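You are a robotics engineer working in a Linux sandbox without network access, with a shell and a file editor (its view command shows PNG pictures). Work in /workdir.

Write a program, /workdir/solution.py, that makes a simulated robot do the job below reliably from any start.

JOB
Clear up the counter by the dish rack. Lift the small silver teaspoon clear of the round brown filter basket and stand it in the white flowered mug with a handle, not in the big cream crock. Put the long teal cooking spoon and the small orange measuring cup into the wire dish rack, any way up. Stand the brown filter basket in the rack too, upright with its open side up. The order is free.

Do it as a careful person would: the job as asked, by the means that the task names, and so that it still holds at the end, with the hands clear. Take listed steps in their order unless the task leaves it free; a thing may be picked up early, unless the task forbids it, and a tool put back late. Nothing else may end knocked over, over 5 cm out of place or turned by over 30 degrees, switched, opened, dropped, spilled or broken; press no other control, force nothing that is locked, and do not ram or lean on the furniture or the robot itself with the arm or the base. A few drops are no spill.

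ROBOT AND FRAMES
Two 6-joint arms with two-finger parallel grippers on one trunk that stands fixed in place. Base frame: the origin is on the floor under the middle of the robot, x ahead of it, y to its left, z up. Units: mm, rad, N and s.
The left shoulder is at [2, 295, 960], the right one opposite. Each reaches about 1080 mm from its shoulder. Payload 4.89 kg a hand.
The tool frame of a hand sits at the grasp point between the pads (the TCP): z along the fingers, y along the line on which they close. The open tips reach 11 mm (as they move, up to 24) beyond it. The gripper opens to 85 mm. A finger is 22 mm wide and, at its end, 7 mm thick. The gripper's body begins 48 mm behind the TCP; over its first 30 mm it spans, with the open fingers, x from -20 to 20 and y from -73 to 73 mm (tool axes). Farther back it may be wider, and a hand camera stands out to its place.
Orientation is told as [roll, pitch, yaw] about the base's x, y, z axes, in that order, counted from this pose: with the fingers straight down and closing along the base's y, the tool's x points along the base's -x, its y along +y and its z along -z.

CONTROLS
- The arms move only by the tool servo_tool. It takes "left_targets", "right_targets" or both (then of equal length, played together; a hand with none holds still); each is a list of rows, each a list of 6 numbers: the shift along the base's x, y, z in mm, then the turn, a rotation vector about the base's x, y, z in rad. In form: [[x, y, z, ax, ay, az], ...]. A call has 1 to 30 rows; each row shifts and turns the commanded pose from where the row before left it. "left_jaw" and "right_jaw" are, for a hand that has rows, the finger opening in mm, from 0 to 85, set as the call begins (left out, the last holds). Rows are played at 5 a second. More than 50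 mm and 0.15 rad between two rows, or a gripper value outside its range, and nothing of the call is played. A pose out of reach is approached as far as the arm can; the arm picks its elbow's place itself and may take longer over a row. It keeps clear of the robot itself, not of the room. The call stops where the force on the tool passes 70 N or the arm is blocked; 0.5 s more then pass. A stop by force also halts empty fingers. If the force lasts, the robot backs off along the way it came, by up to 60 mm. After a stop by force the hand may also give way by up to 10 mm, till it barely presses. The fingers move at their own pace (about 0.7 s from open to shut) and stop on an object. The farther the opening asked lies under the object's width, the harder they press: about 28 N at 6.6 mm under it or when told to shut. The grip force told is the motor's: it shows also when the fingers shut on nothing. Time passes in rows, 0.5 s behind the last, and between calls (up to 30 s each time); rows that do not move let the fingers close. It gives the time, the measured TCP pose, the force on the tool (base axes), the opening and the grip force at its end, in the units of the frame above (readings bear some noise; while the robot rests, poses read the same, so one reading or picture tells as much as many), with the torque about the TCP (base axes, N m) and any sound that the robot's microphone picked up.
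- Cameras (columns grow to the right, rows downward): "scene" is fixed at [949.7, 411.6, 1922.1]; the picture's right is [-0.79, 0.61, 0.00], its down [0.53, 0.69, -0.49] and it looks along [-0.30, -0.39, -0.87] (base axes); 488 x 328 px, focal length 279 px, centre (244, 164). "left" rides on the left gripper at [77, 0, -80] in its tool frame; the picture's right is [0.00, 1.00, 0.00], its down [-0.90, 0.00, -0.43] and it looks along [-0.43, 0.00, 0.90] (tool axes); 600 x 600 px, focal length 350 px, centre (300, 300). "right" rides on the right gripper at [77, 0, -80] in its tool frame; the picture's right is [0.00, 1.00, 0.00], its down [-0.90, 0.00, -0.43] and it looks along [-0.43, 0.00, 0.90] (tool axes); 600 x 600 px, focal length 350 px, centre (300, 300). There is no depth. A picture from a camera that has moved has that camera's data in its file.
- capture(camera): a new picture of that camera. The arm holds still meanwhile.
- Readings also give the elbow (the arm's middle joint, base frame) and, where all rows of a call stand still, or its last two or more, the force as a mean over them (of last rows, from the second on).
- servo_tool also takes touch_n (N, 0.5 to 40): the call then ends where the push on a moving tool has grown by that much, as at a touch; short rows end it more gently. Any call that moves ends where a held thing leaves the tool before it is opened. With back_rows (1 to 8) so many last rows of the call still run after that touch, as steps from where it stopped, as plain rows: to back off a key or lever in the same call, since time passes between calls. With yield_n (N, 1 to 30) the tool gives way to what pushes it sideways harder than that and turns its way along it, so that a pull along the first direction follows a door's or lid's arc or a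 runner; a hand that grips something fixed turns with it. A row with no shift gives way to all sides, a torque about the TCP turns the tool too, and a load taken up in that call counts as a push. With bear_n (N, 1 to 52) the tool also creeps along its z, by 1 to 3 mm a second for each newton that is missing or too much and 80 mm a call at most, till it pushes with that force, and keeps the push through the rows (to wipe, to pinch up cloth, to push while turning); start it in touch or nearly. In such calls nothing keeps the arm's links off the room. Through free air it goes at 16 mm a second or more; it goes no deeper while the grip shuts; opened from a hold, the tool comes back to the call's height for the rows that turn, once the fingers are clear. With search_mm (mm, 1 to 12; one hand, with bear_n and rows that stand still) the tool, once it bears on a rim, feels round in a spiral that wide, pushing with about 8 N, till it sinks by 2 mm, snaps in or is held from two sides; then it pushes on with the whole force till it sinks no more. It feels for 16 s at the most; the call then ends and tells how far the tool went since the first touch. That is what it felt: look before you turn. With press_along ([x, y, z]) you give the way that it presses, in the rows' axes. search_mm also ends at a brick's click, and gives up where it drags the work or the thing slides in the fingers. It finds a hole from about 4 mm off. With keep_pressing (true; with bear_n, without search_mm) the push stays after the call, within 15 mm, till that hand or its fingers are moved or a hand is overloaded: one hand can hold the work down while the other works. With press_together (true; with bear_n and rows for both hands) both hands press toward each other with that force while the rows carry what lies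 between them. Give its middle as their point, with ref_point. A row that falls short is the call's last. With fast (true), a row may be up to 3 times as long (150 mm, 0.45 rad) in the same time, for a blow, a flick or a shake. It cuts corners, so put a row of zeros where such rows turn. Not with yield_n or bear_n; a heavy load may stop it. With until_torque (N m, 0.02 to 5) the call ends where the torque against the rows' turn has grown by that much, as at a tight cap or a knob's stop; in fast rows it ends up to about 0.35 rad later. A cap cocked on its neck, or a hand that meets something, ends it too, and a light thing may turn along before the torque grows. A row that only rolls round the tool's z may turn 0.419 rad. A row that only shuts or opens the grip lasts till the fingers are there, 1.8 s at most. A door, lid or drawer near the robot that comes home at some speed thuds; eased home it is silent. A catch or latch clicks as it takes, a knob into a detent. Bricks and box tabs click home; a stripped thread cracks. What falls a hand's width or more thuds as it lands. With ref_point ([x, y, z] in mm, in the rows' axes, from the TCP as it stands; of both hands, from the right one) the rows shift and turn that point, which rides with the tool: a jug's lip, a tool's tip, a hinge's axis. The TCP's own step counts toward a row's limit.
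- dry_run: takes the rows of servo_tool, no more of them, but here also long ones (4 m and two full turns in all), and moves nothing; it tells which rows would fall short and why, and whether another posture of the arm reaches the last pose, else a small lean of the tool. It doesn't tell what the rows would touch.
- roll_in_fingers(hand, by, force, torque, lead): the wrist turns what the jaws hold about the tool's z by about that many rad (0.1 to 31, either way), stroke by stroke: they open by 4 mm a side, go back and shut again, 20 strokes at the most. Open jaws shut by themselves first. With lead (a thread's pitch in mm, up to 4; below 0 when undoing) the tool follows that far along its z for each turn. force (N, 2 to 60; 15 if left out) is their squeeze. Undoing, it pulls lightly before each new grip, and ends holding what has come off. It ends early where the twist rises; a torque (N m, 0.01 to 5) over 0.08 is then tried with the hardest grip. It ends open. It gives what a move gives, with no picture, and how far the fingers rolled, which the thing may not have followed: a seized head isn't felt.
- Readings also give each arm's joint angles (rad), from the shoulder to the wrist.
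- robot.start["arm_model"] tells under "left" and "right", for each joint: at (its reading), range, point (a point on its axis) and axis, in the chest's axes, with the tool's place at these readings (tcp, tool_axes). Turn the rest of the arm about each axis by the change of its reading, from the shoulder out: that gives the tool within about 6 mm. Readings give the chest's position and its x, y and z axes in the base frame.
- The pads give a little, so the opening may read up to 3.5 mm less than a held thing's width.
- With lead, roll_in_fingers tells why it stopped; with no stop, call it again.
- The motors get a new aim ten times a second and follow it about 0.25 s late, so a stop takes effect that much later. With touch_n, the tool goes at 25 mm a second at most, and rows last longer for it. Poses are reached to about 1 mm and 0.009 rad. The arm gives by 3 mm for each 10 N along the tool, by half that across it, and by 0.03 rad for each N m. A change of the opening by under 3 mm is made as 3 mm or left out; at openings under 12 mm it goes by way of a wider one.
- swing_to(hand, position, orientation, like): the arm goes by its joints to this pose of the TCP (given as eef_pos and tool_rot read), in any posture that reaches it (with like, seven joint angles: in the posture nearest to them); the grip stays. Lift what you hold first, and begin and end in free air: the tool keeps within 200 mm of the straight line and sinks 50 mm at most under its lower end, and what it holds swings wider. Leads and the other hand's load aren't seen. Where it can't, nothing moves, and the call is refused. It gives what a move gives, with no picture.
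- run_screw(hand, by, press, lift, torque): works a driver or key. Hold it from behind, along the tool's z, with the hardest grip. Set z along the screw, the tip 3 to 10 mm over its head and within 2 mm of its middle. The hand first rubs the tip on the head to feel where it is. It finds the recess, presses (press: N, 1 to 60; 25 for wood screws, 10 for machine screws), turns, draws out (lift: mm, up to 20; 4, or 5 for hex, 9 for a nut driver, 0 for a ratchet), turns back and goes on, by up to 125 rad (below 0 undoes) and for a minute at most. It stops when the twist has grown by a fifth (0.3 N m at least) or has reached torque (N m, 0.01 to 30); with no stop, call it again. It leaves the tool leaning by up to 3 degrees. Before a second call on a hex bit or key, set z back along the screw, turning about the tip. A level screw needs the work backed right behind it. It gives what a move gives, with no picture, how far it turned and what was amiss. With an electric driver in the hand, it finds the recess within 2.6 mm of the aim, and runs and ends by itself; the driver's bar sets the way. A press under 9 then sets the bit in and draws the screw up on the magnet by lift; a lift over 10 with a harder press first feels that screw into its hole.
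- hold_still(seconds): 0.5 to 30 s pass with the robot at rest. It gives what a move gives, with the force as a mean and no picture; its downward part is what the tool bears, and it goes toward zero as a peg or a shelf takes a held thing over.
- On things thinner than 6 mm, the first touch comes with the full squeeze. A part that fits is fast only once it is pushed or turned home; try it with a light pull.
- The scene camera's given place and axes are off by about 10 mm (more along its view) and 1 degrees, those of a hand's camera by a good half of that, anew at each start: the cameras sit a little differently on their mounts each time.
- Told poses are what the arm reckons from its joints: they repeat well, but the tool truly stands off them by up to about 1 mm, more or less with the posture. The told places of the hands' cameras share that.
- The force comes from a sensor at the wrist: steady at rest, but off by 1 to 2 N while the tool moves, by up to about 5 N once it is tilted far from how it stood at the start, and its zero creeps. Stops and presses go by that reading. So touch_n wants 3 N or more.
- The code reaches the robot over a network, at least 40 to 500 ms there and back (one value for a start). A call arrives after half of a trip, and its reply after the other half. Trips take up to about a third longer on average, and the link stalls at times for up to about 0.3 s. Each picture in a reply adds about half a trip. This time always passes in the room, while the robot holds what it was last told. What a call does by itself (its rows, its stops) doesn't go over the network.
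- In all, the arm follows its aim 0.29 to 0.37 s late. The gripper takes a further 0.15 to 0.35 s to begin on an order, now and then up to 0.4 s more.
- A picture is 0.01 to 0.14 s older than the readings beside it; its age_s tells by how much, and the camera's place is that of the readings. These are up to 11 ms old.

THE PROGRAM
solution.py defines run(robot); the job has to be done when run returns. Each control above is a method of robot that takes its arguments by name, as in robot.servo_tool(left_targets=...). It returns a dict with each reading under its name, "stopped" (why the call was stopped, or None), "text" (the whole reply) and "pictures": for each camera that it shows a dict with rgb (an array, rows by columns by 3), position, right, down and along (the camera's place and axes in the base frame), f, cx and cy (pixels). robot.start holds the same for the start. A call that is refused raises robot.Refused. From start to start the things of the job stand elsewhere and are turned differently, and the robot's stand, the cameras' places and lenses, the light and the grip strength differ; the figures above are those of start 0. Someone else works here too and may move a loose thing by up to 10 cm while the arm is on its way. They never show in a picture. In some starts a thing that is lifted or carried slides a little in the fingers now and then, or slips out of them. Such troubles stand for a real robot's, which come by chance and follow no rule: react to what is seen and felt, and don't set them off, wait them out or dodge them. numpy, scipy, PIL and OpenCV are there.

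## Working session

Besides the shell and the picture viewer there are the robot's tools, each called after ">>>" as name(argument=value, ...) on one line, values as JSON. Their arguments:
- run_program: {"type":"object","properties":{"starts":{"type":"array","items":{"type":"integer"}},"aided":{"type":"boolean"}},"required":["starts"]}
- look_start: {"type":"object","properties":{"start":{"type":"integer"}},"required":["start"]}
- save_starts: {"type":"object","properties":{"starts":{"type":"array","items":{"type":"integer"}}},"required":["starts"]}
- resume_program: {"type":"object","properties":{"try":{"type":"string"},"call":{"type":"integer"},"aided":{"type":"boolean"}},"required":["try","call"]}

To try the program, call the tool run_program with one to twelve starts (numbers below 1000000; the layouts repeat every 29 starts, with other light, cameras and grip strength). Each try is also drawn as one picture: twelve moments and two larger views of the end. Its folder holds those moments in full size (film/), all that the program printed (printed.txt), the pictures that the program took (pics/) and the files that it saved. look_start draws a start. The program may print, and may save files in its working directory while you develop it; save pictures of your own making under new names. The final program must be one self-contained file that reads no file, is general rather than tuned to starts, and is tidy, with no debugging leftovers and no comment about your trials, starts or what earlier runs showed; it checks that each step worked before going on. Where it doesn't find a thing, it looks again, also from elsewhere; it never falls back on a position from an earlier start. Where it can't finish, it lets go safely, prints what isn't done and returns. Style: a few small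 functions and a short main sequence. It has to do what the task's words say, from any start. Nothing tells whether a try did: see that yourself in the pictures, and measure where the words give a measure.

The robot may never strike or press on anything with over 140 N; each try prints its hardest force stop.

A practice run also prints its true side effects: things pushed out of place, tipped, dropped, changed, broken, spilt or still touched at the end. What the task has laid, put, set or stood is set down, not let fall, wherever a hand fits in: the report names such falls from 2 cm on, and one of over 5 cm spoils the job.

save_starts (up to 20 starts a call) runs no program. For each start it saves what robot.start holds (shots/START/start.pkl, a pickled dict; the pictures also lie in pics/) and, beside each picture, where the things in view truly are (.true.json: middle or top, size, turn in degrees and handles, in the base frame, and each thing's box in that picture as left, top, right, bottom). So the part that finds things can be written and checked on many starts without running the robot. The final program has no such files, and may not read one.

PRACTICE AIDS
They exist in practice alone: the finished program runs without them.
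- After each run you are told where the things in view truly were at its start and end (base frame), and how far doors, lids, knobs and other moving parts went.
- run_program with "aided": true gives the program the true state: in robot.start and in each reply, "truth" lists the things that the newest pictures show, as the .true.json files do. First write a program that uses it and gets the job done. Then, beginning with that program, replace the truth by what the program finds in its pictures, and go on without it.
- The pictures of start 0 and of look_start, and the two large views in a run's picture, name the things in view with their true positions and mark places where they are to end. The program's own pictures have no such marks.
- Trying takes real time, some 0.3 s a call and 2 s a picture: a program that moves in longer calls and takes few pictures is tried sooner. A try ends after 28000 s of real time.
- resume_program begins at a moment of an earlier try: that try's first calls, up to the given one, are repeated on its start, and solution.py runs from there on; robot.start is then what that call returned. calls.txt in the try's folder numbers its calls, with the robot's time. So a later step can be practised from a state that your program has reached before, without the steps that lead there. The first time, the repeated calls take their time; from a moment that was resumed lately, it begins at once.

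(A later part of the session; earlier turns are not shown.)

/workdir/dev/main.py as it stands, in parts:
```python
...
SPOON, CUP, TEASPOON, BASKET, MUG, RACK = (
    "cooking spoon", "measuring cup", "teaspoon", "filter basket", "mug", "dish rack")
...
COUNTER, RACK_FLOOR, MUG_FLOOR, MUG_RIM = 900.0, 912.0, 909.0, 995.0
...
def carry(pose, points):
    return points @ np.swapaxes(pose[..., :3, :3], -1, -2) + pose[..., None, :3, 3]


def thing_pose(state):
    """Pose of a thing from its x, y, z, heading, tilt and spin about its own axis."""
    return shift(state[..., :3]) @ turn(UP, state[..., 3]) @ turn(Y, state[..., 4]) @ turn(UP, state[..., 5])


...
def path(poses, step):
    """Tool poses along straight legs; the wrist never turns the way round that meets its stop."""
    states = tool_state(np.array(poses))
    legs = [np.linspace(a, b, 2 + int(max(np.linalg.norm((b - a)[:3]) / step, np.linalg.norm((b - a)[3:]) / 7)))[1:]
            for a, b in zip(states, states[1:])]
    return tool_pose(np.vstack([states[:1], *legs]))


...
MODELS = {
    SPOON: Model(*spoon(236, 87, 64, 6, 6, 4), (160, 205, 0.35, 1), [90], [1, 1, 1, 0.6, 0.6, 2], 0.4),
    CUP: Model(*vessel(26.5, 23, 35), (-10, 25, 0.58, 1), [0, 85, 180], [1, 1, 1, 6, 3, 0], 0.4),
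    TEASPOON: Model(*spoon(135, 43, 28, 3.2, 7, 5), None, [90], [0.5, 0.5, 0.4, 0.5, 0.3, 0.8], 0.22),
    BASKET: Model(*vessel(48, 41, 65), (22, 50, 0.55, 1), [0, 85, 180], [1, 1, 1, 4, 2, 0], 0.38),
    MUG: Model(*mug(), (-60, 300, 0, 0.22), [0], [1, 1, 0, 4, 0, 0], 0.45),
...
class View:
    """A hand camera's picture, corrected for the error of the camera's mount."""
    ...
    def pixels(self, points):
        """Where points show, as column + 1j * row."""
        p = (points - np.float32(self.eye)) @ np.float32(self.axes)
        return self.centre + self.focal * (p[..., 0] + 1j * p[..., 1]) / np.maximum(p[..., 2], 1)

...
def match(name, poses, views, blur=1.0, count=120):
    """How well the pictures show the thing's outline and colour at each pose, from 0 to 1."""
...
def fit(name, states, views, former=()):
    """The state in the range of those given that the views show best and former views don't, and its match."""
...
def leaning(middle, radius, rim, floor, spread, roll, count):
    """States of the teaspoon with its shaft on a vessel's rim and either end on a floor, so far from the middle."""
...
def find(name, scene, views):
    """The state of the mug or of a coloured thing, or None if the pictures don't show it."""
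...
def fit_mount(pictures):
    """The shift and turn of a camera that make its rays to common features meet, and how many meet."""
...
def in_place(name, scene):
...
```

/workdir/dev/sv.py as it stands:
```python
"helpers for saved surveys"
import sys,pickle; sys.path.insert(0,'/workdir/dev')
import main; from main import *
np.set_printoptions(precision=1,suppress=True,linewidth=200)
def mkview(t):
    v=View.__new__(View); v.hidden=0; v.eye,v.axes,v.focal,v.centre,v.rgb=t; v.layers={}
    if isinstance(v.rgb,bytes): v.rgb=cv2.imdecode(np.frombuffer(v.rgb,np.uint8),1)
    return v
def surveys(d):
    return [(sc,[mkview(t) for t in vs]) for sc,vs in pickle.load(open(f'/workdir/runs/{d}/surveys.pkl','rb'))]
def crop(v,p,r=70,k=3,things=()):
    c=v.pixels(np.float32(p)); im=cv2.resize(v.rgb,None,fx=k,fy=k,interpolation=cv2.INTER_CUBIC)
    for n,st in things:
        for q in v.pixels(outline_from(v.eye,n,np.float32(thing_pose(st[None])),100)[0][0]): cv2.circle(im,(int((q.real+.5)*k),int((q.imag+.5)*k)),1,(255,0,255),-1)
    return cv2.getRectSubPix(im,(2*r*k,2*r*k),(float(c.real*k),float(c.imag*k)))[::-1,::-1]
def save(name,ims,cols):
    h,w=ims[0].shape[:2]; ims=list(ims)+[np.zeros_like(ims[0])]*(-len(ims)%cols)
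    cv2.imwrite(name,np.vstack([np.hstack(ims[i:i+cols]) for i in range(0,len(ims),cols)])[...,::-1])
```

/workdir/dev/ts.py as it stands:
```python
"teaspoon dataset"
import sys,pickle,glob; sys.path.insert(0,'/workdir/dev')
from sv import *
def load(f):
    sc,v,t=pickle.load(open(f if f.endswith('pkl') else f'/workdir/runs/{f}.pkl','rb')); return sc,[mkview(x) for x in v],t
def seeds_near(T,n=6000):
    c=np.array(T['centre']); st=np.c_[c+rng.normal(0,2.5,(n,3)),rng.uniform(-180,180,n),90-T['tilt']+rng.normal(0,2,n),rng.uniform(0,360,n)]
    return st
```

```bash
cd /workdir; sed -n 330,600p solution.py; for f in mv4.py mv3.py tail.py; do echo "#### $f"; cat dev/$f; done; nproc
```

```text
def lying(middle, low, high, floor, slope, count):
    """States of the teaspoon on either face, level or at a slope, between low and high from the middle."""
    tilts = rng.choice([-90, 90], count) + slope * rng.integers(-1, 2, count)
    states = np.c_[middle[:2] + rng.uniform(low, high, (count, 2)), np.full(count, floor),
                   rng.uniform(-180, 180, count), tilts, np.full(count, 180)]
    states[:, 2] += lowest(TEASPOON, states)
    return states


def leaning(middle, radius, rim, floor, spread, roll, count):
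    """States of the teaspoon with its shaft on a vessel's rim and either end on a floor, so far from the middle."""
    ring = unit(rng.normal(size=(2, count, 2)))
    end = np.c_[middle[:2] + np.sqrt(rng.uniform(*np.square(spread), (count, 1))) * ring[0], np.full(count, floor)]
    way = np.c_[middle[:2] + radius * ring[1], np.full(count, rim)] - end
    x, y, z = unit(way).T * rng.choice([-1, 1], count)
    states = np.c_[end + 67.5 * unit(way), np.degrees([np.arctan2(y, x), np.arccos(z)]).T,
                   rng.choice([0, 180], count) + rng.normal(0, roll, count)]
    return states[np.linalg.norm(way, axis=1) < 125]


def find(name, scene, views):
    """The state of the mug or of a coloured thing, or None if the pictures don't show it."""
    low, high, floors = (([-310, -700], [40, -200], [COUNTER]) if name == MUG else
                         ([-320, -680], [100, 180], [COUNTER, RACK_FLOOR, RACK_FLOOR + 50]))
    state, _ = fit(name, scatter(name, scene[RACK][:2] + rng.uniform(low, high, (20000, 2)), floors), views)
    turned = scatter(name, state[:2] + rng.normal(0, 3, (2000, 2)), [state[2] - lowest(name, state)])
    state, score = fit(name, np.vstack([state, turned]), views)  # a round thing's place is found before its turn
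    return state if score > MODELS[name].seen else None


def feature_pairs(pictures):
    """Pixels of the same features in every two pictures."""
    sift = cv2.SIFT_create(contrastThreshold=0.02, enable_precise_upscale=True)
    free = np.zeros(pictures[0]["rgb"].shape[:2], np.uint8)
    free[:CLEAR_ROWS] = free[:520, 215:390] = 1  # the room also shows between the open fingers
    features = [sift.detectAndCompute(p["rgb"], free) for p in pictures]
    pairs = []
    for (i, (keys, looks)), (j, (other_keys, other_looks)) in itertools.combinations(enumerate(features), 2):
        if min(len(keys), len(other_keys)) > 10:
            same = [a for a, b in cv2.BFMatcher().knnMatch(looks, other_looks, k=2) if a.distance < 0.7 * b.distance]
            pairs.append((i, j, np.array([complex(*keys[m.queryIdx].pt) for m in same]),
                          np.array([complex(*other_keys[m.trainIdx].pt) for m in same])))
    return [pair for pair in pairs if len(pair[2]) > 10]


def fit_mount(pictures):
    """The shift and turn of a camera that make its rays to common features meet, and how many meet."""
    def misses(mount):
        views, out = [View(p, mount) for p in pictures], [mount * usual ** -1 / 10]
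        for i, j, first, second in pairs:
            line, a, b = unit(views[j].eye - views[i].eye), views[i].rays(first), views[j].rays(second)
            across = np.linalg.norm(np.c_[np.cross(line, a), np.cross(line, b)], axis=1)
            out.append(views[i].focal * (np.cross(a, b) @ line) / across)
        return np.concatenate(out)
    pairs, usual, mount = feature_pairs(pictures), np.repeat([6, 0.5], 3), np.zeros(6)
    for pixels in (4, 1, 0.4):
        mount = least_squares(misses, mount, loss="cauchy", f_scale=pixels, x_scale=usual).x
    return mount, np.sum(np.abs(misses(mount)) < 0.5)


# ---------------------------------------------------------------- planning

def hand_balls(jaw):
    """Balls that cover a hand, in the tool frame: x, y, z, radius and how close each may come to things."""
    half, tip = jaw / 2, 24.4 - 13.4 * (jaw / 85) ** 2.5
    links = [(half + 17, tip - 47), (0.3 * jaw + 36, -46 - 0.18 * jaw), (0.11 * jaw + 54, -68 - 0.22 * jaw)]
    pads = [(x, side * (half + r), tip - back, r, 3) for side in (-1, 1) for x in (-7.5, 0, 7.5)
            for back, r in ((3.5, 3.5), (13, 3.5), (26, 4))]
    fingers = [(x, side * y, z, 11, 2.5) for side in (-1, 1) for x in (-9, 9) for y, z in links]
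    body = [(0, 22, -75, 22, 1), (0, -22, -75, 22, 1), (84, 0, -100, 22, 1), (-40, 0, -102, 26, 1)]
    return np.array(pads + fingers + body + [(0, 0, -back, 42, 1) for back in range(125, 300, 34)])


def arm_posture(hand, poses):
    """Points along the wrist and forearm, and how much reach, roll or bend of the wrist is left, for tool poses."""
    wrist = poses[..., :3, 3] - 242 * poses[..., :3, 2]
    x, y = np.moveaxis((wrist - hand.base)[..., :2], -1, 0)
    heading = np.arctan2(y, x) + hand.sign * np.arcsin(134 / np.maximum(np.hypot(x, y), 134))
    ahead = np.stack([np.cos(heading), np.sin(heading), 0 * x], -1)
    across = np.cross(UP, ahead)
    link = unit(np.cross(across, poses[..., :3, 2]))
    knuckle = wrist + 100 * link
    far, high = np.sum((knuckle - hand.base) * ahead, -1), (knuckle - hand.base)[..., 2]
    span = np.hypot(far, high)
    rise = np.arctan2(high, far) + np.arccos(np.clip((425 ** 2 + span ** 2 - 392 ** 2) / (850 * span), -1, 1))
    elbow = hand.base + 425 * (np.cos(rise)[..., None] * ahead + np.sin(rise)[..., None] * UP)
    end = knuckle + 127 * hand.sign * across
    points = [(wrist + knuckle) / 2, knuckle + 20 * link, (knuckle + end) / 2]
    points += [end + part * (elbow - end) for part in np.linspace(0, 0.75, 6)]
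    roll = np.degrees(np.arccos(np.clip(np.sum(link * poses[..., :3, 0], -1), -1, 1)))
    bend = np.degrees(np.arccos(np.abs(np.sum(across * poses[..., :3, 2], -1)).clip(0, 1)))
    return np.stack(points, -2), np.min([1.5 * (814 - span), 168 - roll, bend - 20], axis=0)


class Room:
    """What a hand has to keep clear of: the fixed boxes and the things of a scene."""

    def __init__(self, scene, without=None, height=FREE_HEIGHT):
        self.height = height
        skins = [carry(thing_pose(scene[name]), MODELS[name].skin) for name in scene if name not in (RACK, without)]
        self.things = cKDTree(np.vstack([np.zeros((1, 3)), *skins]))
        self.to_rack = np.linalg.inv(thing_pose(scene[RACK]))

    def distance(self, points):
        flat = points.reshape(-1, 3)
        x, y, z = np.float32(carry(self.to_rack, flat).T)
        least = self.things.query(flat, distance_upper_bound=65)[0] ** 2
        for low, high in np.float32(BOXES):
            least = np.minimum(least, sum((c - np.clip(c, a, b)) ** 2 for c, a, b in zip((x, y, z), low, high)))
        return np.sqrt(least).reshape(points.shape[:-1])

    def strain(self, hand, poses, jaw, load=None):
        """0 where all is clear, in easy reach and the load (points in the tool frame) is well over the counter."""
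        balls, (arm, spare) = hand_balls(jaw), arm_posture(hand, poses)
        centres = carry(poses, balls[:, :3])
        above = centres[..., 2] - COUNTER + 18 * (balls[:, 3] < 5)  # the pads may go down till they touch
        gaps = [((np.minimum(self.distance(centres), above) - balls[:, 3]) * balls[:, 4]).min(axis=-1),
                self.distance(arm).min(axis=-1) - 45, arm[..., 2].min(axis=-1) - COUNTER - 75, spare]
        if load is not None:  # it may start or end in touch with something, so it never rules a pose out
            inward = carry(self.to_rack @ poses, load)[..., 0].mean(axis=-1) - COUNTER_EDGE
            gaps += [0.8 * self.distance(carry(poses, load)).min(axis=-1) + 0.1, np.maximum(0.2 * inward, 0.1)]
        return IMPOSSIBLE * (np.clip(1 - np.array(gaps) / 16, 0, None) ** 2).max(axis=0)


def load_of(name, grasps):
    """Points of a held thing in the tool frame; a grasp is the tool's pose in the thing's frame."""
    return carry(np.linalg.inv(grasps), some(MODELS[name].skin, 70))


def grasps_of(grip, choices):
    """Grasps from their spin about the thing's axis, pitch about the closing line and the camera's side."""
    spin, pitch, side = choices.T
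    return (turn(UP, spin) @ shift(grip.place) @ turn(X, float(grip.twist)) @ turn(Y, 180 + pitch)
            @ turn(UP, 180.0 * (side > 0)) @ shift(-grip.depth * UP))


def goals(name, scene):
    """Where the thing may go next, the best first."""
    pose, rack = thing_pose(scene[name]), scene[RACK][:2]
    tilt = min(MODELS[name].rests, key=lambda rest: abs(np.cos(np.radians(rest)) - pose[2, 2]))
    spin, (x, y), aside = 180 * (pose[2, 0] > 0), pose[:2, 3] - rack, [*rack + [-200, -330], COUNTER]
    if name == TEASPOON:
        for lean in (14, 166):  # bowl down, or handle down if only the bowl can be gripped
            yield Goal([*scene[MUG][:2], MUG_FLOOR, 0, lean, 0], [15, 15, 0, 180, 12, 180], final=True)
        yield Goal([*aside, 135, tilt, spin], [50, 80, 0, 45, 0, 0])
        return
    if name == SPOON and x < -205 and abs(y) < 195:
        # The rack's wall allows only a shallow grip here: first draw the handle out over the tray's rim.
        heading = 90 * np.sign(pose[1, 2])
        yield Goal([*rack + [-250, -220], COUNTER + 36, heading, tilt, spin], [3, 3, 0, 3, 0, 0], height=0)
    yield Goal([*rack + [-45, 0], RACK_FLOOR, 0, 0 if name == BASKET else tilt, spin],
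               [125, 100, 0, 180, 22 * (name == SPOON), 0], rack + SPOTS[name], final=True)
    if name == BASKET and tilt:
        yield Goal([*aside, 0, 0, 0], [50, 80, 0, 180, 0, 0])
        yield Goal([*aside, 180, tilt, 0], [50, 80, 0, 45, 0, 180])  # facing the robot, it can't roll off the counter


def goal_range(goal):
    return np.subtract(goal.middle, goal.leeway), np.add(goal.middle, goal.leeway)


def goal_poses(name, states):
    return shift(lowest(name, states)[:, None] * UP) @ thing_pose(states)


def stance_cost(hand, room, poses, jaw, load=None):
    """Strain of standing at the poses and of rising from them, and a little for leaning and turning."""
    state = tool_state(poses)
    rising = sum(room.strain(hand, shift(step) @ poses, jaw) for step in ([0, 0, NEAR + 10], [-15, 0, 110]))
    return (room.strain(hand, poses, jaw, load) + 0.3 * rising
            + 0.15 * np.hypot(state[:, 3], state[:, 4]) + 0.4 * np.maximum(state[:, 4], 0) + (state[:, 5] / 60) ** 4)


def hold_cost(move, pose, tools, choices):
    """How unsure the hold is: a lean keeps the pads high on a rod; a flat part rolls unless met squarely."""
    askew = 0.15 * (90 - np.abs(choices[:, 0] % 180 - 90)) ** 2
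    if move.name == TEASPOON:
        # On the counter only one edge stands high enough: face up the bowl's, face down that along the handle.
        raised = GRIPS[TEASPOON][2 if pose[2, 0] > 0 else 1]
        return askew + 150 * ((pose @ shift(move.grip.place))[2, 3] < COUNTER + 9 and move.grip is not raised)
    if move.name == SPOON:
        lean = np.degrees(np.arccos(np.clip(-tools[:, 2, 2], -1, 1)))
        return lean + 0.7 * np.abs(np.abs(choices[:, 1]) - 90) + (askew + 50) * (move.grip is not GRIPS[SPOON][0])
    return 0


def place_cost(move, room, grasps, states):
    poses, load = goal_poses(move.name, states) @ grasps, load_of(move.name, grasps)
    cost = stance_cost(move.hand, room, poses, move.grip.jaw, load)
    if move.goal.spot is not None:
        cost += np.abs(carry(poses, load)[..., :2] - move.goal.spot).max(axis=1) @ [0.4, 0.6]
        cost += 2.5 * np.abs(states[:, 4] - move.goal.middle[4])
    return cost


def cheapest(cost, low, high, seeds=None):
    """The choice between low and high that costs least, and that cost."""
    def score(choices):
        return -cost(np.clip(choices, low, high))
    seeds = best_few(score, rng.uniform(low, high, (3000, len(low))) if seeds is None else seeds, 40)
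    best = np.clip(climb(score, seeds, (high - low) / 100, 30, 0.7, brood=24)[0], low, high)
    return best, cost(best[None])[0]


def plan_grasp(move, scene):
    """The grasp with which the thing can best be both taken and set down, and its cost."""
    def pick_cost(choices):
        tools = pose @ grasps_of(grip, choices)
        coming = sum(full.strain(hand, tools @ shift(-back * UP), grip.jaw) for back in (0, 25))
        return stance_cost(hand, rest, tools, grip.jaw) + 0.6 * coming + hold_cost(move, pose, tools, choices)

    def cost(choices):
        return pick_cost(choices[:, :3]) + place_cost(move, rest, grasps_of(grip, choices[:, :3]), choices[:, 3:])
    hand, name, grip, goal = move
    pose, full, rest = thing_pose(scene[name]), Room(scene), Room(scene, name, goal.height)
    low, high = (np.r_[360 * side, 150 * side, side, end] for side, end in zip((-1, 1), goal_range(goal)))
    seeds = rng.uniform(low, high, (6000, 9))
    seeds[:, :3] = rng.choice(best_few(lambda choices: -pick_cost(choices), seeds[:, :3], 400), len(seeds))
    if goal.spot is not None:
        seeds[::2, 3:5] = goal.spot + rng.normal(0, 15, (len(seeds) // 2, 2))
    best, total = cheapest(cost, low, high, seeds)
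    grasp = grasps_of(grip, best[None, :3])[0]
    start, end = pose @ grasp, goal_poses(name, best[None, 3:])[0] @ grasp
    try:
        way_out(hand, full, start, grip.jaw)
        for tool in start, end:
            way_out(hand, rest, tool, grip.jaw, load_of(name, grasp))
    except Trouble:
        total = np.inf
    return grasp, total


def plan_move(hands, name, scene):
    """The move to the first goal that isn't too hard, by the nearer hand if that is easy; and its grasp."""
    on_left, plans = scene[name][1] > scene[RACK][1] - (300 if name == SPOON else 170), []
    for goal in goals(name, scene):
        for grip, hand in itertools.product(GRIPS[name], hands if on_left else hands[::-1]):
            move = Move(hand, name, grip, goal)
            plans.append((move, *plan_grasp(move, scene)))
            if plans[-1][2] < (70 if goal.spot is None else 115):
                break
        move, grasp, cost = min(plans, key=lambda plan: plan[2])
        if cost < 140:
            break
    if cost > 2 * IMPOSSIBLE:
        raise Trouble("no hand can get at it")
    return move, grasp


def plan_place(move, room, grasp):
    """The tool pose at which the held thing rests at its goal."""
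    best, cost = cheapest(lambda states: place_cost(move, room, grasp, states), *goal_range(move.goal))
    if cost > 2 * IMPOSSIBLE:
        raise Trouble("there is no room to set it down")
    return goal_poses(move.name, best[None])[0] @ grasp


def easiest(hand, room, routes, jaw, load, limit=IMPOSSIBLE):
    """The route with the least strain; its first pose, where the hand may be in touch, doesn't count."""
    strains = [room.strain(hand, path(route, 12)[1:], jaw, load) for route in routes]
    best = np.argmin([strain.max() + 0.05 * np.sum(strain + 3) for strain in strains])
    if strains[best].max() > limit:
        raise Trouble("there is no free way")
    return routes[best]


def way_out(hand, room, pose, jaw, load=None, limit=IMPOSSIBLE):
    """Poses from a tight place into free air: straight up (if empty, or back along the tool), then aslant."""
    if load is None:
#### mv4.py
import sys,glob; sys.path.insert(0,'/workdir/dev')
from ts import *
from multiprocessing import Pool
_layer=View.layer
def one(a):
    f,hid,n,k,rad,sp=a; sc,V,T=load(f); V=V[1:4] if len(V)>3 else V; t=T.get(TEASPOON)
    View.layer=lambda s,c,b:_layer(s,c,b*(k if b>1 else 1))
    for v in V: v.hidden=MUG_RIM-hid
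    R=[fit(TEASPOON,leaning(sc[MUG],rad,MUG_RIM,MUG_FLOOR,sp,90,n),V) for _ in range(2)]
    return bool(t and np.linalg.norm((t['centre']-sc[MUG][:3])[:2])<45),[(m,'%.2f%s'%(m,'vh'[int(s[4]>90)])+f[f.index('start')+5:][:3]) for s,m in R]
if __name__=='__main__':
    fs=sorted(glob.glob('/workdir/runs/03[2-5]_*/neg*.pkl')+glob.glob('/workdir/runs/03[2-5]_*/pos*.pkl')+glob.glob('/workdir/runs/0[34]*_*/nearmug*.pkl'))
    with Pool(2) as p:
      for c in eval(sys.argv[1]):
        R=p.map(one,[(f,*c) for f in fs])
        print(c,'neg',*[x[1] for x in sorted(x for i,s in R if not i for x in s)[-7:]],'\n      pos',*[x[1] for x in sorted(x for i,s in R if i for x in s)[:10]],flush=True)
#### mv3.py
import sys,glob,re; sys.path.insert(0,'/workdir/dev')
from ts import *
import main
from multiprocessing import Pool
def one(f):
    sc,V,T=load(f); n=int(f[-6:-4]); _,F,_=load(f[:-9]+'survey%02d.pkl'%(n-1)); C=V[1:4]; out=[]
    for vs in (F,F+C,C):
        for anyspin in (0,1):
            st=leaning(sc[MUG],34,MUG_FLOOR,COUNTER+95)
            if anyspin: st[:,5]=rng.uniform(0,360,len(st))
            s,m=fit(TEASPOON,st,vs); out.append(m)
    sc.pop('idx')
    H=list(haunts(TEASPOON,sc,False))[1:]
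    for vs in (F,F+C):
        out+=[fit(TEASPOON,st,vs)[1] for st,_ in H]
    return f,len(V),out
if __name__=='__main__':
    fs=sorted(glob.glob('/workdir/runs/03[2-9]_*/neg*.pkl'))+sorted(glob.glob('/workdir/runs/03[2-9]_*/pos*.pkl'))
    with Pool(2) as p:
        for f,n,o in p.imap(one,fs): print(f[14:],n,' '.join('%.2f'%x+(' |' if i in (1,3,5,8) else '') for i,x in enumerate(o)))
#### tail.py


# ================= development wrapper (not part of the final program)
import time, pickle, traceback
np.set_printoptions(precision=1, suppress=True, linewidth=200)
_LOG = open("log.txt", "w")
_TRUTH = {}
_TN = {"cooking spoon": SPOON, "quarter cup measure": CUP, "teaspoon": TEASPOON, "coffee filter basket": BASKET, "mug": MUG}
def log(*a): print(*a, file=_LOG, flush=True)
class _Proxy:
    def __init__(s, r): s.r = r; s.start = r.start; s.Refused = r.Refused; s.n = 0; s.hook = None
    def capture(s, **k):
        s.n += 1; l = s.r.capture(**k)
        for t in l.get("truth", []):
            if t["name"] in _TN: _TRUTH[_TN[t["name"]]] = t
        return l
    def servo_tool(s, **k):
        s.n += 1
        l = s.r.servo_tool(**k); h = "left" if "left_targets" in k else "right"
        p = shift(l[h + "_eef_pos"]); p[:3, :3] = Rotation.from_euler("xyz", l[h + "_tool_rot"]).as_matrix()
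        log(" ", s.n, h[0], len(k[h + "_targets"]), {a: b for a, b in k.items() if "targets" not in a} or "", l["clock"], tool_state(p @ turn(Y, 180.0)),
            "F", l[h + "_contact_force"], "w", l[h + "_width"], l[h + "_gripper_force"], (l["stopped"] or "")[:70], *[x for x in l["text"].split("\n") if "heard" in x])
        if s.hook: l = s.hook(s, h, k, l) or l
        return l
def _wrap(name, show):
    f = globals()[name]
    def g(*a, **k):
        t = time.process_time()
        try: r = f(*a, **k)
        except Trouble as e:
            log(name, "TROUBLE", e); raise
        log(name, show(r, *a, **k), "t", round(time.process_time() - t, 1)); return r
    globals()[name] = g
_SURVEYS = []
def _pack(views): return [(v.eye, v.axes, v.focal, v.centre, cv2.imencode(".png", v.rgb)[1].tobytes()) for v in views]
def _save(kind, sc, views):
    _SURVEYS.append(kind); pickle.dump((dict(sc), _pack(views), dict(_TRUTH)), open(f"{kind}{len(_SURVEYS):02d}.pkl", "wb"))
def _true(n):
    t = _TRUTH.get(n); return f" true {t['centre']} yaw {t.get('yaw')} tilt {t.get('tilt')}" if t else ""
def _show_survey(r, *a):
    sc, views = r, _VIEWS[-6:]; _save("survey", sc, views)
    out = f"#{len(_SURVEYS)} {len(views)} views" + "".join(f"\n     {n} {q} {_match(n, thing_pose(q[None]), views)[0]:.2f}{_true(n)}" for n, q in sc.items())
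    _TRUTH.clear(); return out
_VIEWS = []
_init = View.__init__
def _new(s, p, m):
    _init(s, p, m); _VIEWS.append(s); del _VIEWS[:-6]
View.__init__ = _new
def _keep(name, kind, count, scene):
    f = globals()[name]
    def g(*a):
        try: return f(*a)
        finally: _save(kind, scene(*a), _VIEWS[-count:]); log("saved", kind, len(_SURVEYS))
    globals()[name] = g
_keep("look_closely", "close", 1, lambda h, n, st: {n: st})
_keep("check_hold", "overmug", 2, lambda m, o, sc, g: {**sc, "hand": m.hand.pose, "grasp": g, "name": m.name, "grip": tuple(m.grip)})
_wrap("survey", _show_survey)
_wrap("fit_mount", lambda r, *a: r)
_wrap("find_rack", lambda r, *a: r)
_wrap("plan_grasp", lambda r, m, sc: (m.hand.side, m.name, m.goal.final, m.grip.jaw, np.round(r[1]), tool_state(thing_pose(sc[m.name]) @ r[0])))
_wrap("plan_place", lambda r, *a: tool_state(r))
_wrap("look_closely", lambda r, h, n, *a: (r, _true(n)))
_wrap("pick_up", lambda r, m, sc, g: (r - g)[:3, 3])
_wrap("check_hold", lambda r, h, o, sc, g: "unseen" if r is None else ("moved", np.linalg.norm((np.linalg.inv(r) - np.linalg.inv(g))[:3, 3]).round(), "w", h.hand.width, (h.hand.pose @ np.linalg.inv(r))[:3, 3], _true(h.name)))
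_wrap("hover", lambda r, *a: "")
_wrap("set_down", lambda r, *a, **k: r)
_wrap("put_back", lambda r, *a, **k: "")
_match = match
def match(name, poses, views, blur=1.0, count=120):
    r = _match(name, poses, views, blur, count)
    if len(poses) == 1 and blur == 1.0: log("       m", name, len(views), poses[0, :3, 3], poses[0, :3, 2].round(2).tolist(), round(float(r[0]), 2))
    return r
_run = run
_HOOK = None
def run(robot):
    p = _Proxy(robot); p.hook = _HOOK; _run(p)
2
```

```bash
cd /workdir; cat dev/ts.py; cat runs/050_start295/pics/337_right.json; ls runs/050_start295/pics | head; ls runs/03[2-9]_*/neg*.pkl runs/03[2-9]_*/pos*.pkl runs/0[34]*_*/nearmug*.pkl | wc -l
```

```text
"teaspoon dataset"
import sys,pickle,glob; sys.path.insert(0,'/workdir/dev')
from sv import *
def load(f):
    sc,v,t=pickle.load(open(f if f.endswith('pkl') else f'/workdir/runs/{f}.pkl','rb')); return sc,[mkview(x) for x in v],t
def seeds_near(T,n=6000):
    c=np.array(T['centre']); st=np.c_[c+rng.normal(0,2.5,(n,3)),rng.uniform(-180,180,n),90-T['tilt']+rng.normal(0,2,n),rng.uniform(0,360,n)]
    return st
{"position": [698.7, -209.9, 1127.6], "right": [0.1682, 0.8891, -0.4257], "down": [0.5198, 0.287, 0.8047], "along": [0.8376, -0.3566, -0.4138], "f": 349.9, "cx": 300.0, "cy": 300.0, "age_s": 0.045}000_left.json
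000_left.png
000_right.json
000_right.png
000_scene.json
000_scene.png
002_left.json
002_left.png
004_left.json
004_left.png
93
```

```bash
cd /workdir; cat > dev/re295.py <<'E'
import sys,json; sys.path.insert(0,'/workdir/dev')
from ts import *
from PIL import Image
def pic(d,n):
    p={k:(np.array(v) if isinstance(v,list) else v) for k,v in json.load(open(f'{d}/{n}.json')).items()}; p['rgb']=np.array(Image.open(f'{d}/{n}.png').convert('RGB')); return p
d='/workdir/runs/050_start295/pics'
mount,n=fit_mount([pic(d,f'{i:03d}_right') for i in (0,18,20,23,25,27,30)]); print(mount,n)
ml,n=fit_mount([pic(d,f'{i:03d}_left') for i in (0,2,4,7,9,11,14)])
far=[View(pic(d,f'{i:03d}_left'),ml) for i in (322,324,326)]+[View(pic(d,f'{i:03d}_right'),mount) for i in (329,331,333)]
sc={RACK:np.array([950,185,900,0,0,0.])}; sc[MUG]=find(MUG,sc,far); print(sc[MUG])
out=[]
for k,a in enumerate((337,358,381,402,424,446)):
    V=[View(pic(d,f'{i:03d}_right'),mount) for i in (a,a+2,a+4)]
    for v in V: v.hidden=MUG_RIM-40
    pickle.dump((dict(sc),[(v.eye,v.axes,v.focal,v.centre,cv2.imencode('.png',v.rgb)[1].tobytes()) for v in V],{TEASPOON:{'centre':np.array([834,-294,962.])}}),open(f'/workdir/runs/050_start295/nearmug{k:02d}.pkl','wb'))
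    s,m=fit(TEASPOON,leaning(sc[MUG],31,MUG_RIM,MUG_FLOOR,(0,35),90,100000),V); print(a,s.round(1),round(float(m),3),in_place(TEASPOON,{**sc,TEASPOON:s}))
    if k<2:
        row=[]
        for v in V:
            im=cv2.resize(v.rgb,None,fx=2,fy=2)
            for q in v.pixels(carry(thing_pose(s),MODELS[TEASPOON].outlines[0][:,0])): cv2.circle(im,(int(2*q.real+.5),int(2*q.imag+.5)),1,(255,0,0),-1)
            row.append(im[100:600,400:900])
        out.append(np.hstack(row))
Image.fromarray(np.vstack(out)).save('/workdir/dev/re295.png')
E
python3 dev/re295.py
```

```text
[-4.  -1.4 -5.1 -0.5  0.1  0.1] 1420
[ 838.3 -300.4  947.5  -24.3    0.   180. ]
337 [ 835.9 -300.6  962.1  168.9   42.6  147. ] 0.171 False
358 [ 835.5 -302.1  961.1  166.2   41.6  148.5] 0.208 False
381 [ 834.8 -302.6  961.3  167.8   40.8  328.4] 0.212 True
402 [ 836.6 -300.8  958.8  169.1   40.7  147.8] 0.217 False
424 [ 836.3 -299.6  959.1  168.8   40.7  148.7] 0.189 False
446 [ 838.9 -302.9  961.3  167.9   44.3  147.2] 0.213 False
```

View /workdir/dev/re295.png

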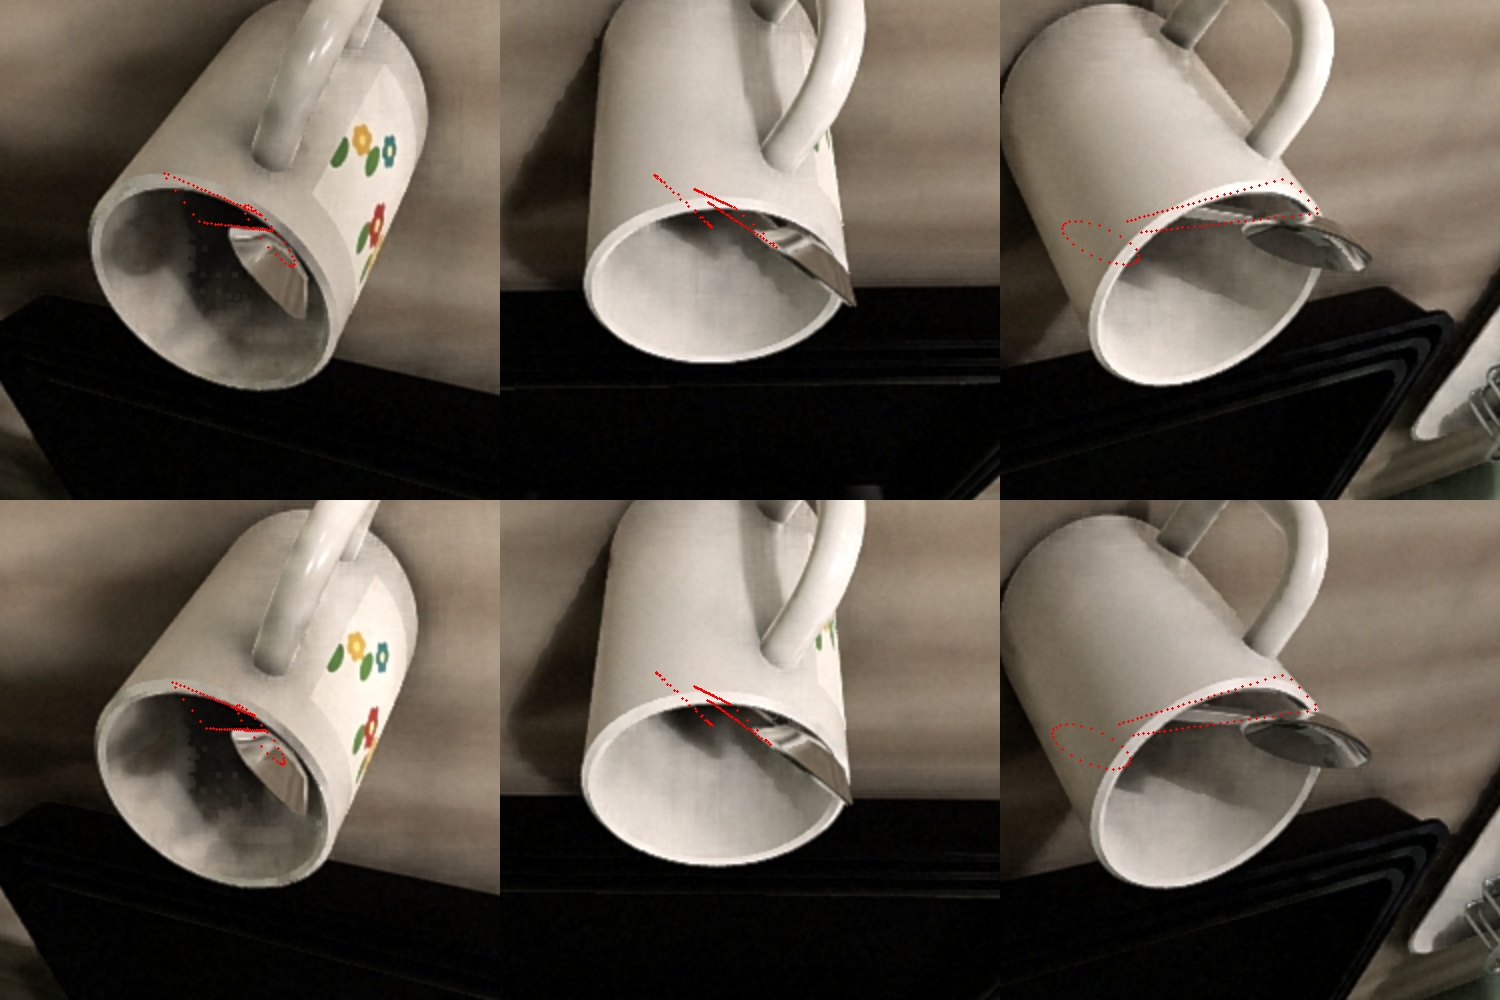

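```bash
cd /workdir; cat > dev/re295b.py <<'E'
import sys,json; sys.path.insert(0,'/workdir/dev')
from ts import *
from PIL import Image
out=[]
for k in range(6):
    sc,V,T=load(f'/workdir/runs/050_start295/nearmug{k:02d}.pkl')
    for v in V: v.hidden=MUG_RIM-40
    st=leaning(sc[MUG],31,MUG_RIM,MUG_FLOOR,(0,35),90,400000); st=st[(st[:,4]>90)]; near=st[np.linalg.norm(st[:,:3]-[834,-294,962],axis=1)<14]
    s0,m0=fit(TEASPOON,st[:50000],V); s,m=fit(TEASPOON,near,V); print(k,s0.round(1),round(float(m0),3),len(near),s.round(1),round(float(m),3),in_place(TEASPOON,{**sc,TEASPOON:s}),[round(float(match(TEASPOON,thing_pose(s[None]),[v])[0]),2) for v in V])
    if k<2:
        row=[]
        for v in V:
            im=cv2.resize(v.rgb,None,fx=2,fy=2)
            for q in v.pixels(carry(thing_pose(s),MODELS[TEASPOON].outlines[0][:,0])): cv2.circle(im,(int(2*q.real+.5),int(2*q.imag+.5)),1,(255,0,0),-1)
            row.append(im[100:600,400:900])
        out.append(np.hstack(row))
Image.fromarray(np.vstack(out)).save('/workdir/dev/re295.png')
E
python3 dev/re295b.py
```

```text
0 [ 835.3 -292.1  959.7  -43.1  145.3  183.2] 0.109 23058 [ 834.9 -291.7  959.4  -42.9  146.1  183.3] 0.107 True [0.07, 0.0, 0.25]
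1 [ 832.  -296.   962.7  -52.4  142.3  177.6] 0.115 23254 [ 832.  -295.7  962.8  -51.3  142.5  178.4] 0.115 True [0.04, 0.0, 0.31]
2 [ 831.6 -296.1  962.9  -52.9  142.5  176.8] 0.148 22966 [ 831.8 -296.   962.7  -52.7  142.6  176.9] 0.149 True [0.08, 0.01, 0.34]
3 [ 832.2 -296.2  963.   -49.9  142.3  180.7] 0.183 23515 [ 832.6 -295.5  962.5  -49.2  142.8 -178.8] 0.184 True [0.04, 0.03, 0.43]
4 [ 831.9 -296.   963.1  -48.7  142.6  180.3] 0.133 23329 [ 832.3 -295.4  962.7  -47.7  143.   181.3] 0.133 True [0.04, 0.0, 0.36]
5 [ 832.  -295.9  963.1  -48.9  142.6  180.5] 0.179 23170 [ 832.4 -295.2  962.5  -47.9  143.2  180.7] 0.178 True [0.07, 0.01, 0.44]
```

View /workdir/dev/re295.png

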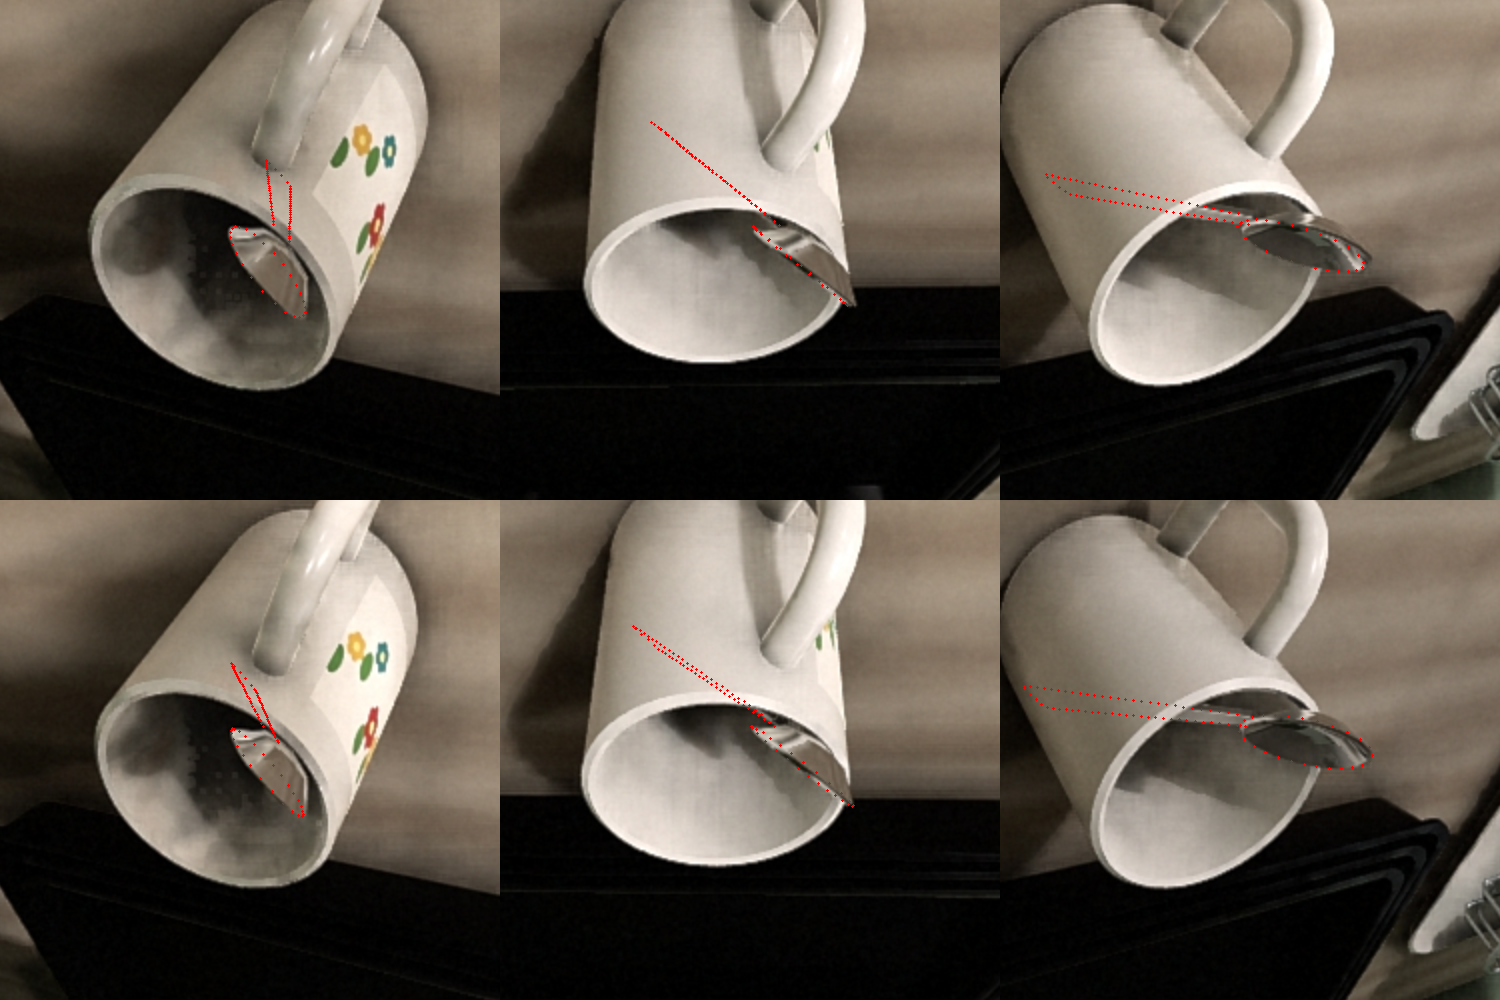

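```bash
cd /workdir; for d in runs/050_*; do echo "== $d $(cmp -s $d/solution.py solution.py && echo same-file)"; sort $d/printed.txt | uniq -c; done; python3 -c "
from PIL import Image, ImageDraw
import glob
ds=[d for d in sorted(glob.glob('runs/050_*')) if d[-3:] not in ('295','299')]
im=Image.new('RGB',(640*3,400*3))
for i,d in enumerate(ds):
    p=Image.open(sorted(glob.glob(d+'/film/*.png'))[-1]).convert('RGB'); ImageDraw.Draw(p).text((30,5),d[-3:],fill='yellow'); im.paste(p,(i%3*640,i//3*400))
im.save('dev/ends8.png')"; cmp solution.py dev/main_v14.py && echo final-ok
```

```text
== runs/050_start295 same-file
      1 not done: teaspoon
      1 teaspoon: it slipped out of the fingers
      3 teaspoon: no hand can get at it
      2 teaspoon: the teaspoon was not found
== runs/050_start296 same-file
      1 done
== runs/050_start297 same-file
      1 done
== runs/050_start298 same-file
      1 done
== runs/050_start299 same-file
      1 cooking spoon: it slipped out of the fingers
      1 done
      1 filter basket: it slipped out of the fingers
      4 filter basket: no hand can get at it
      2 filter basket: there is no free way
      2 teaspoon: no hand can get at it
      1 teaspoon: the fingers did not get hold of it
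== runs/050_start309 same-file
      2 cooking spoon: it slipped out of the fingers
      1 done
== runs/050_start310 same-file
      1 cooking spoon: it slipped out of the fingers
      1 done
      1 filter basket: it is no longer where it was
== runs/050_start311 same-file
      1 done
== runs/050_start312 same-file
      1 done
      1 measuring cup: it is no longer where it was
== runs/050_start313 same-file
      1 done
      1 measuring cup: it is no longer where it was
final-ok
```

View /workdir/dev/ends8.png

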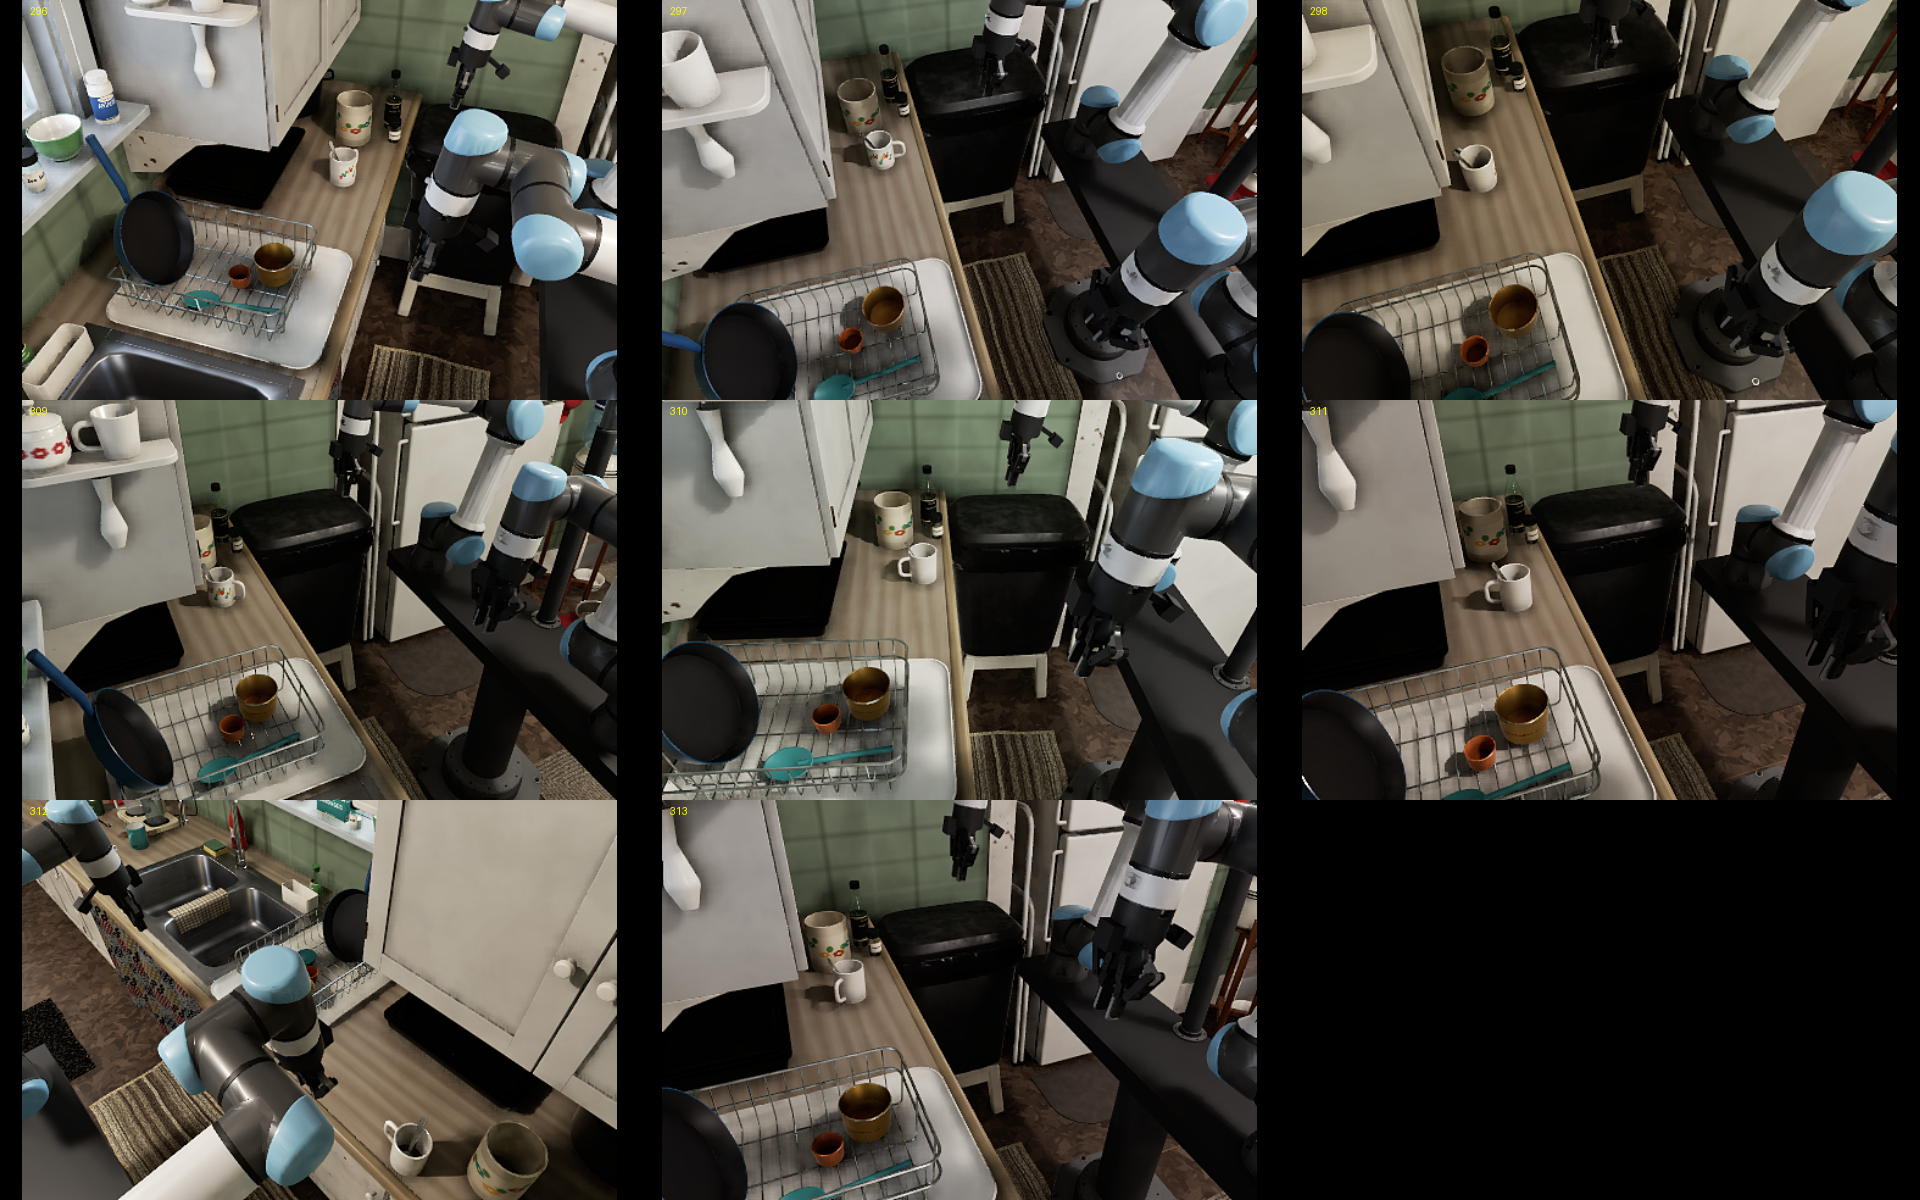

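```bash
cd /workdir; f=$(ls runs/050_start312/pics/*_left.png | tail -2 | head -1); echo $f; cp $f dev/end312.png
```

```text
runs/050_start312/pics/244_left.png
```

View /workdir/dev/end312.png

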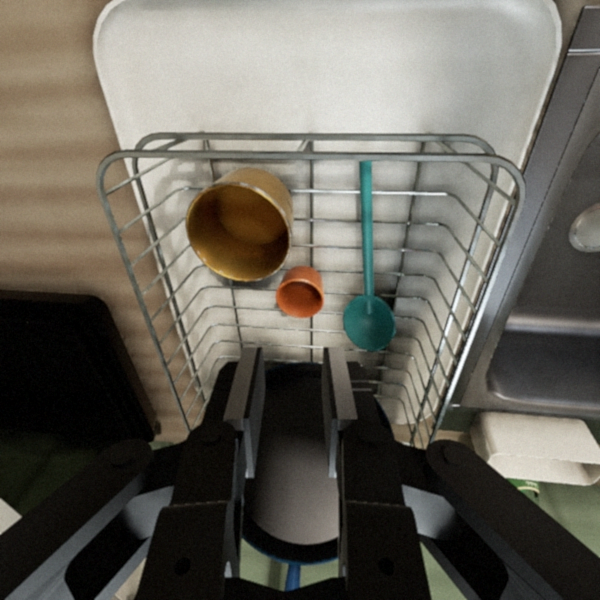

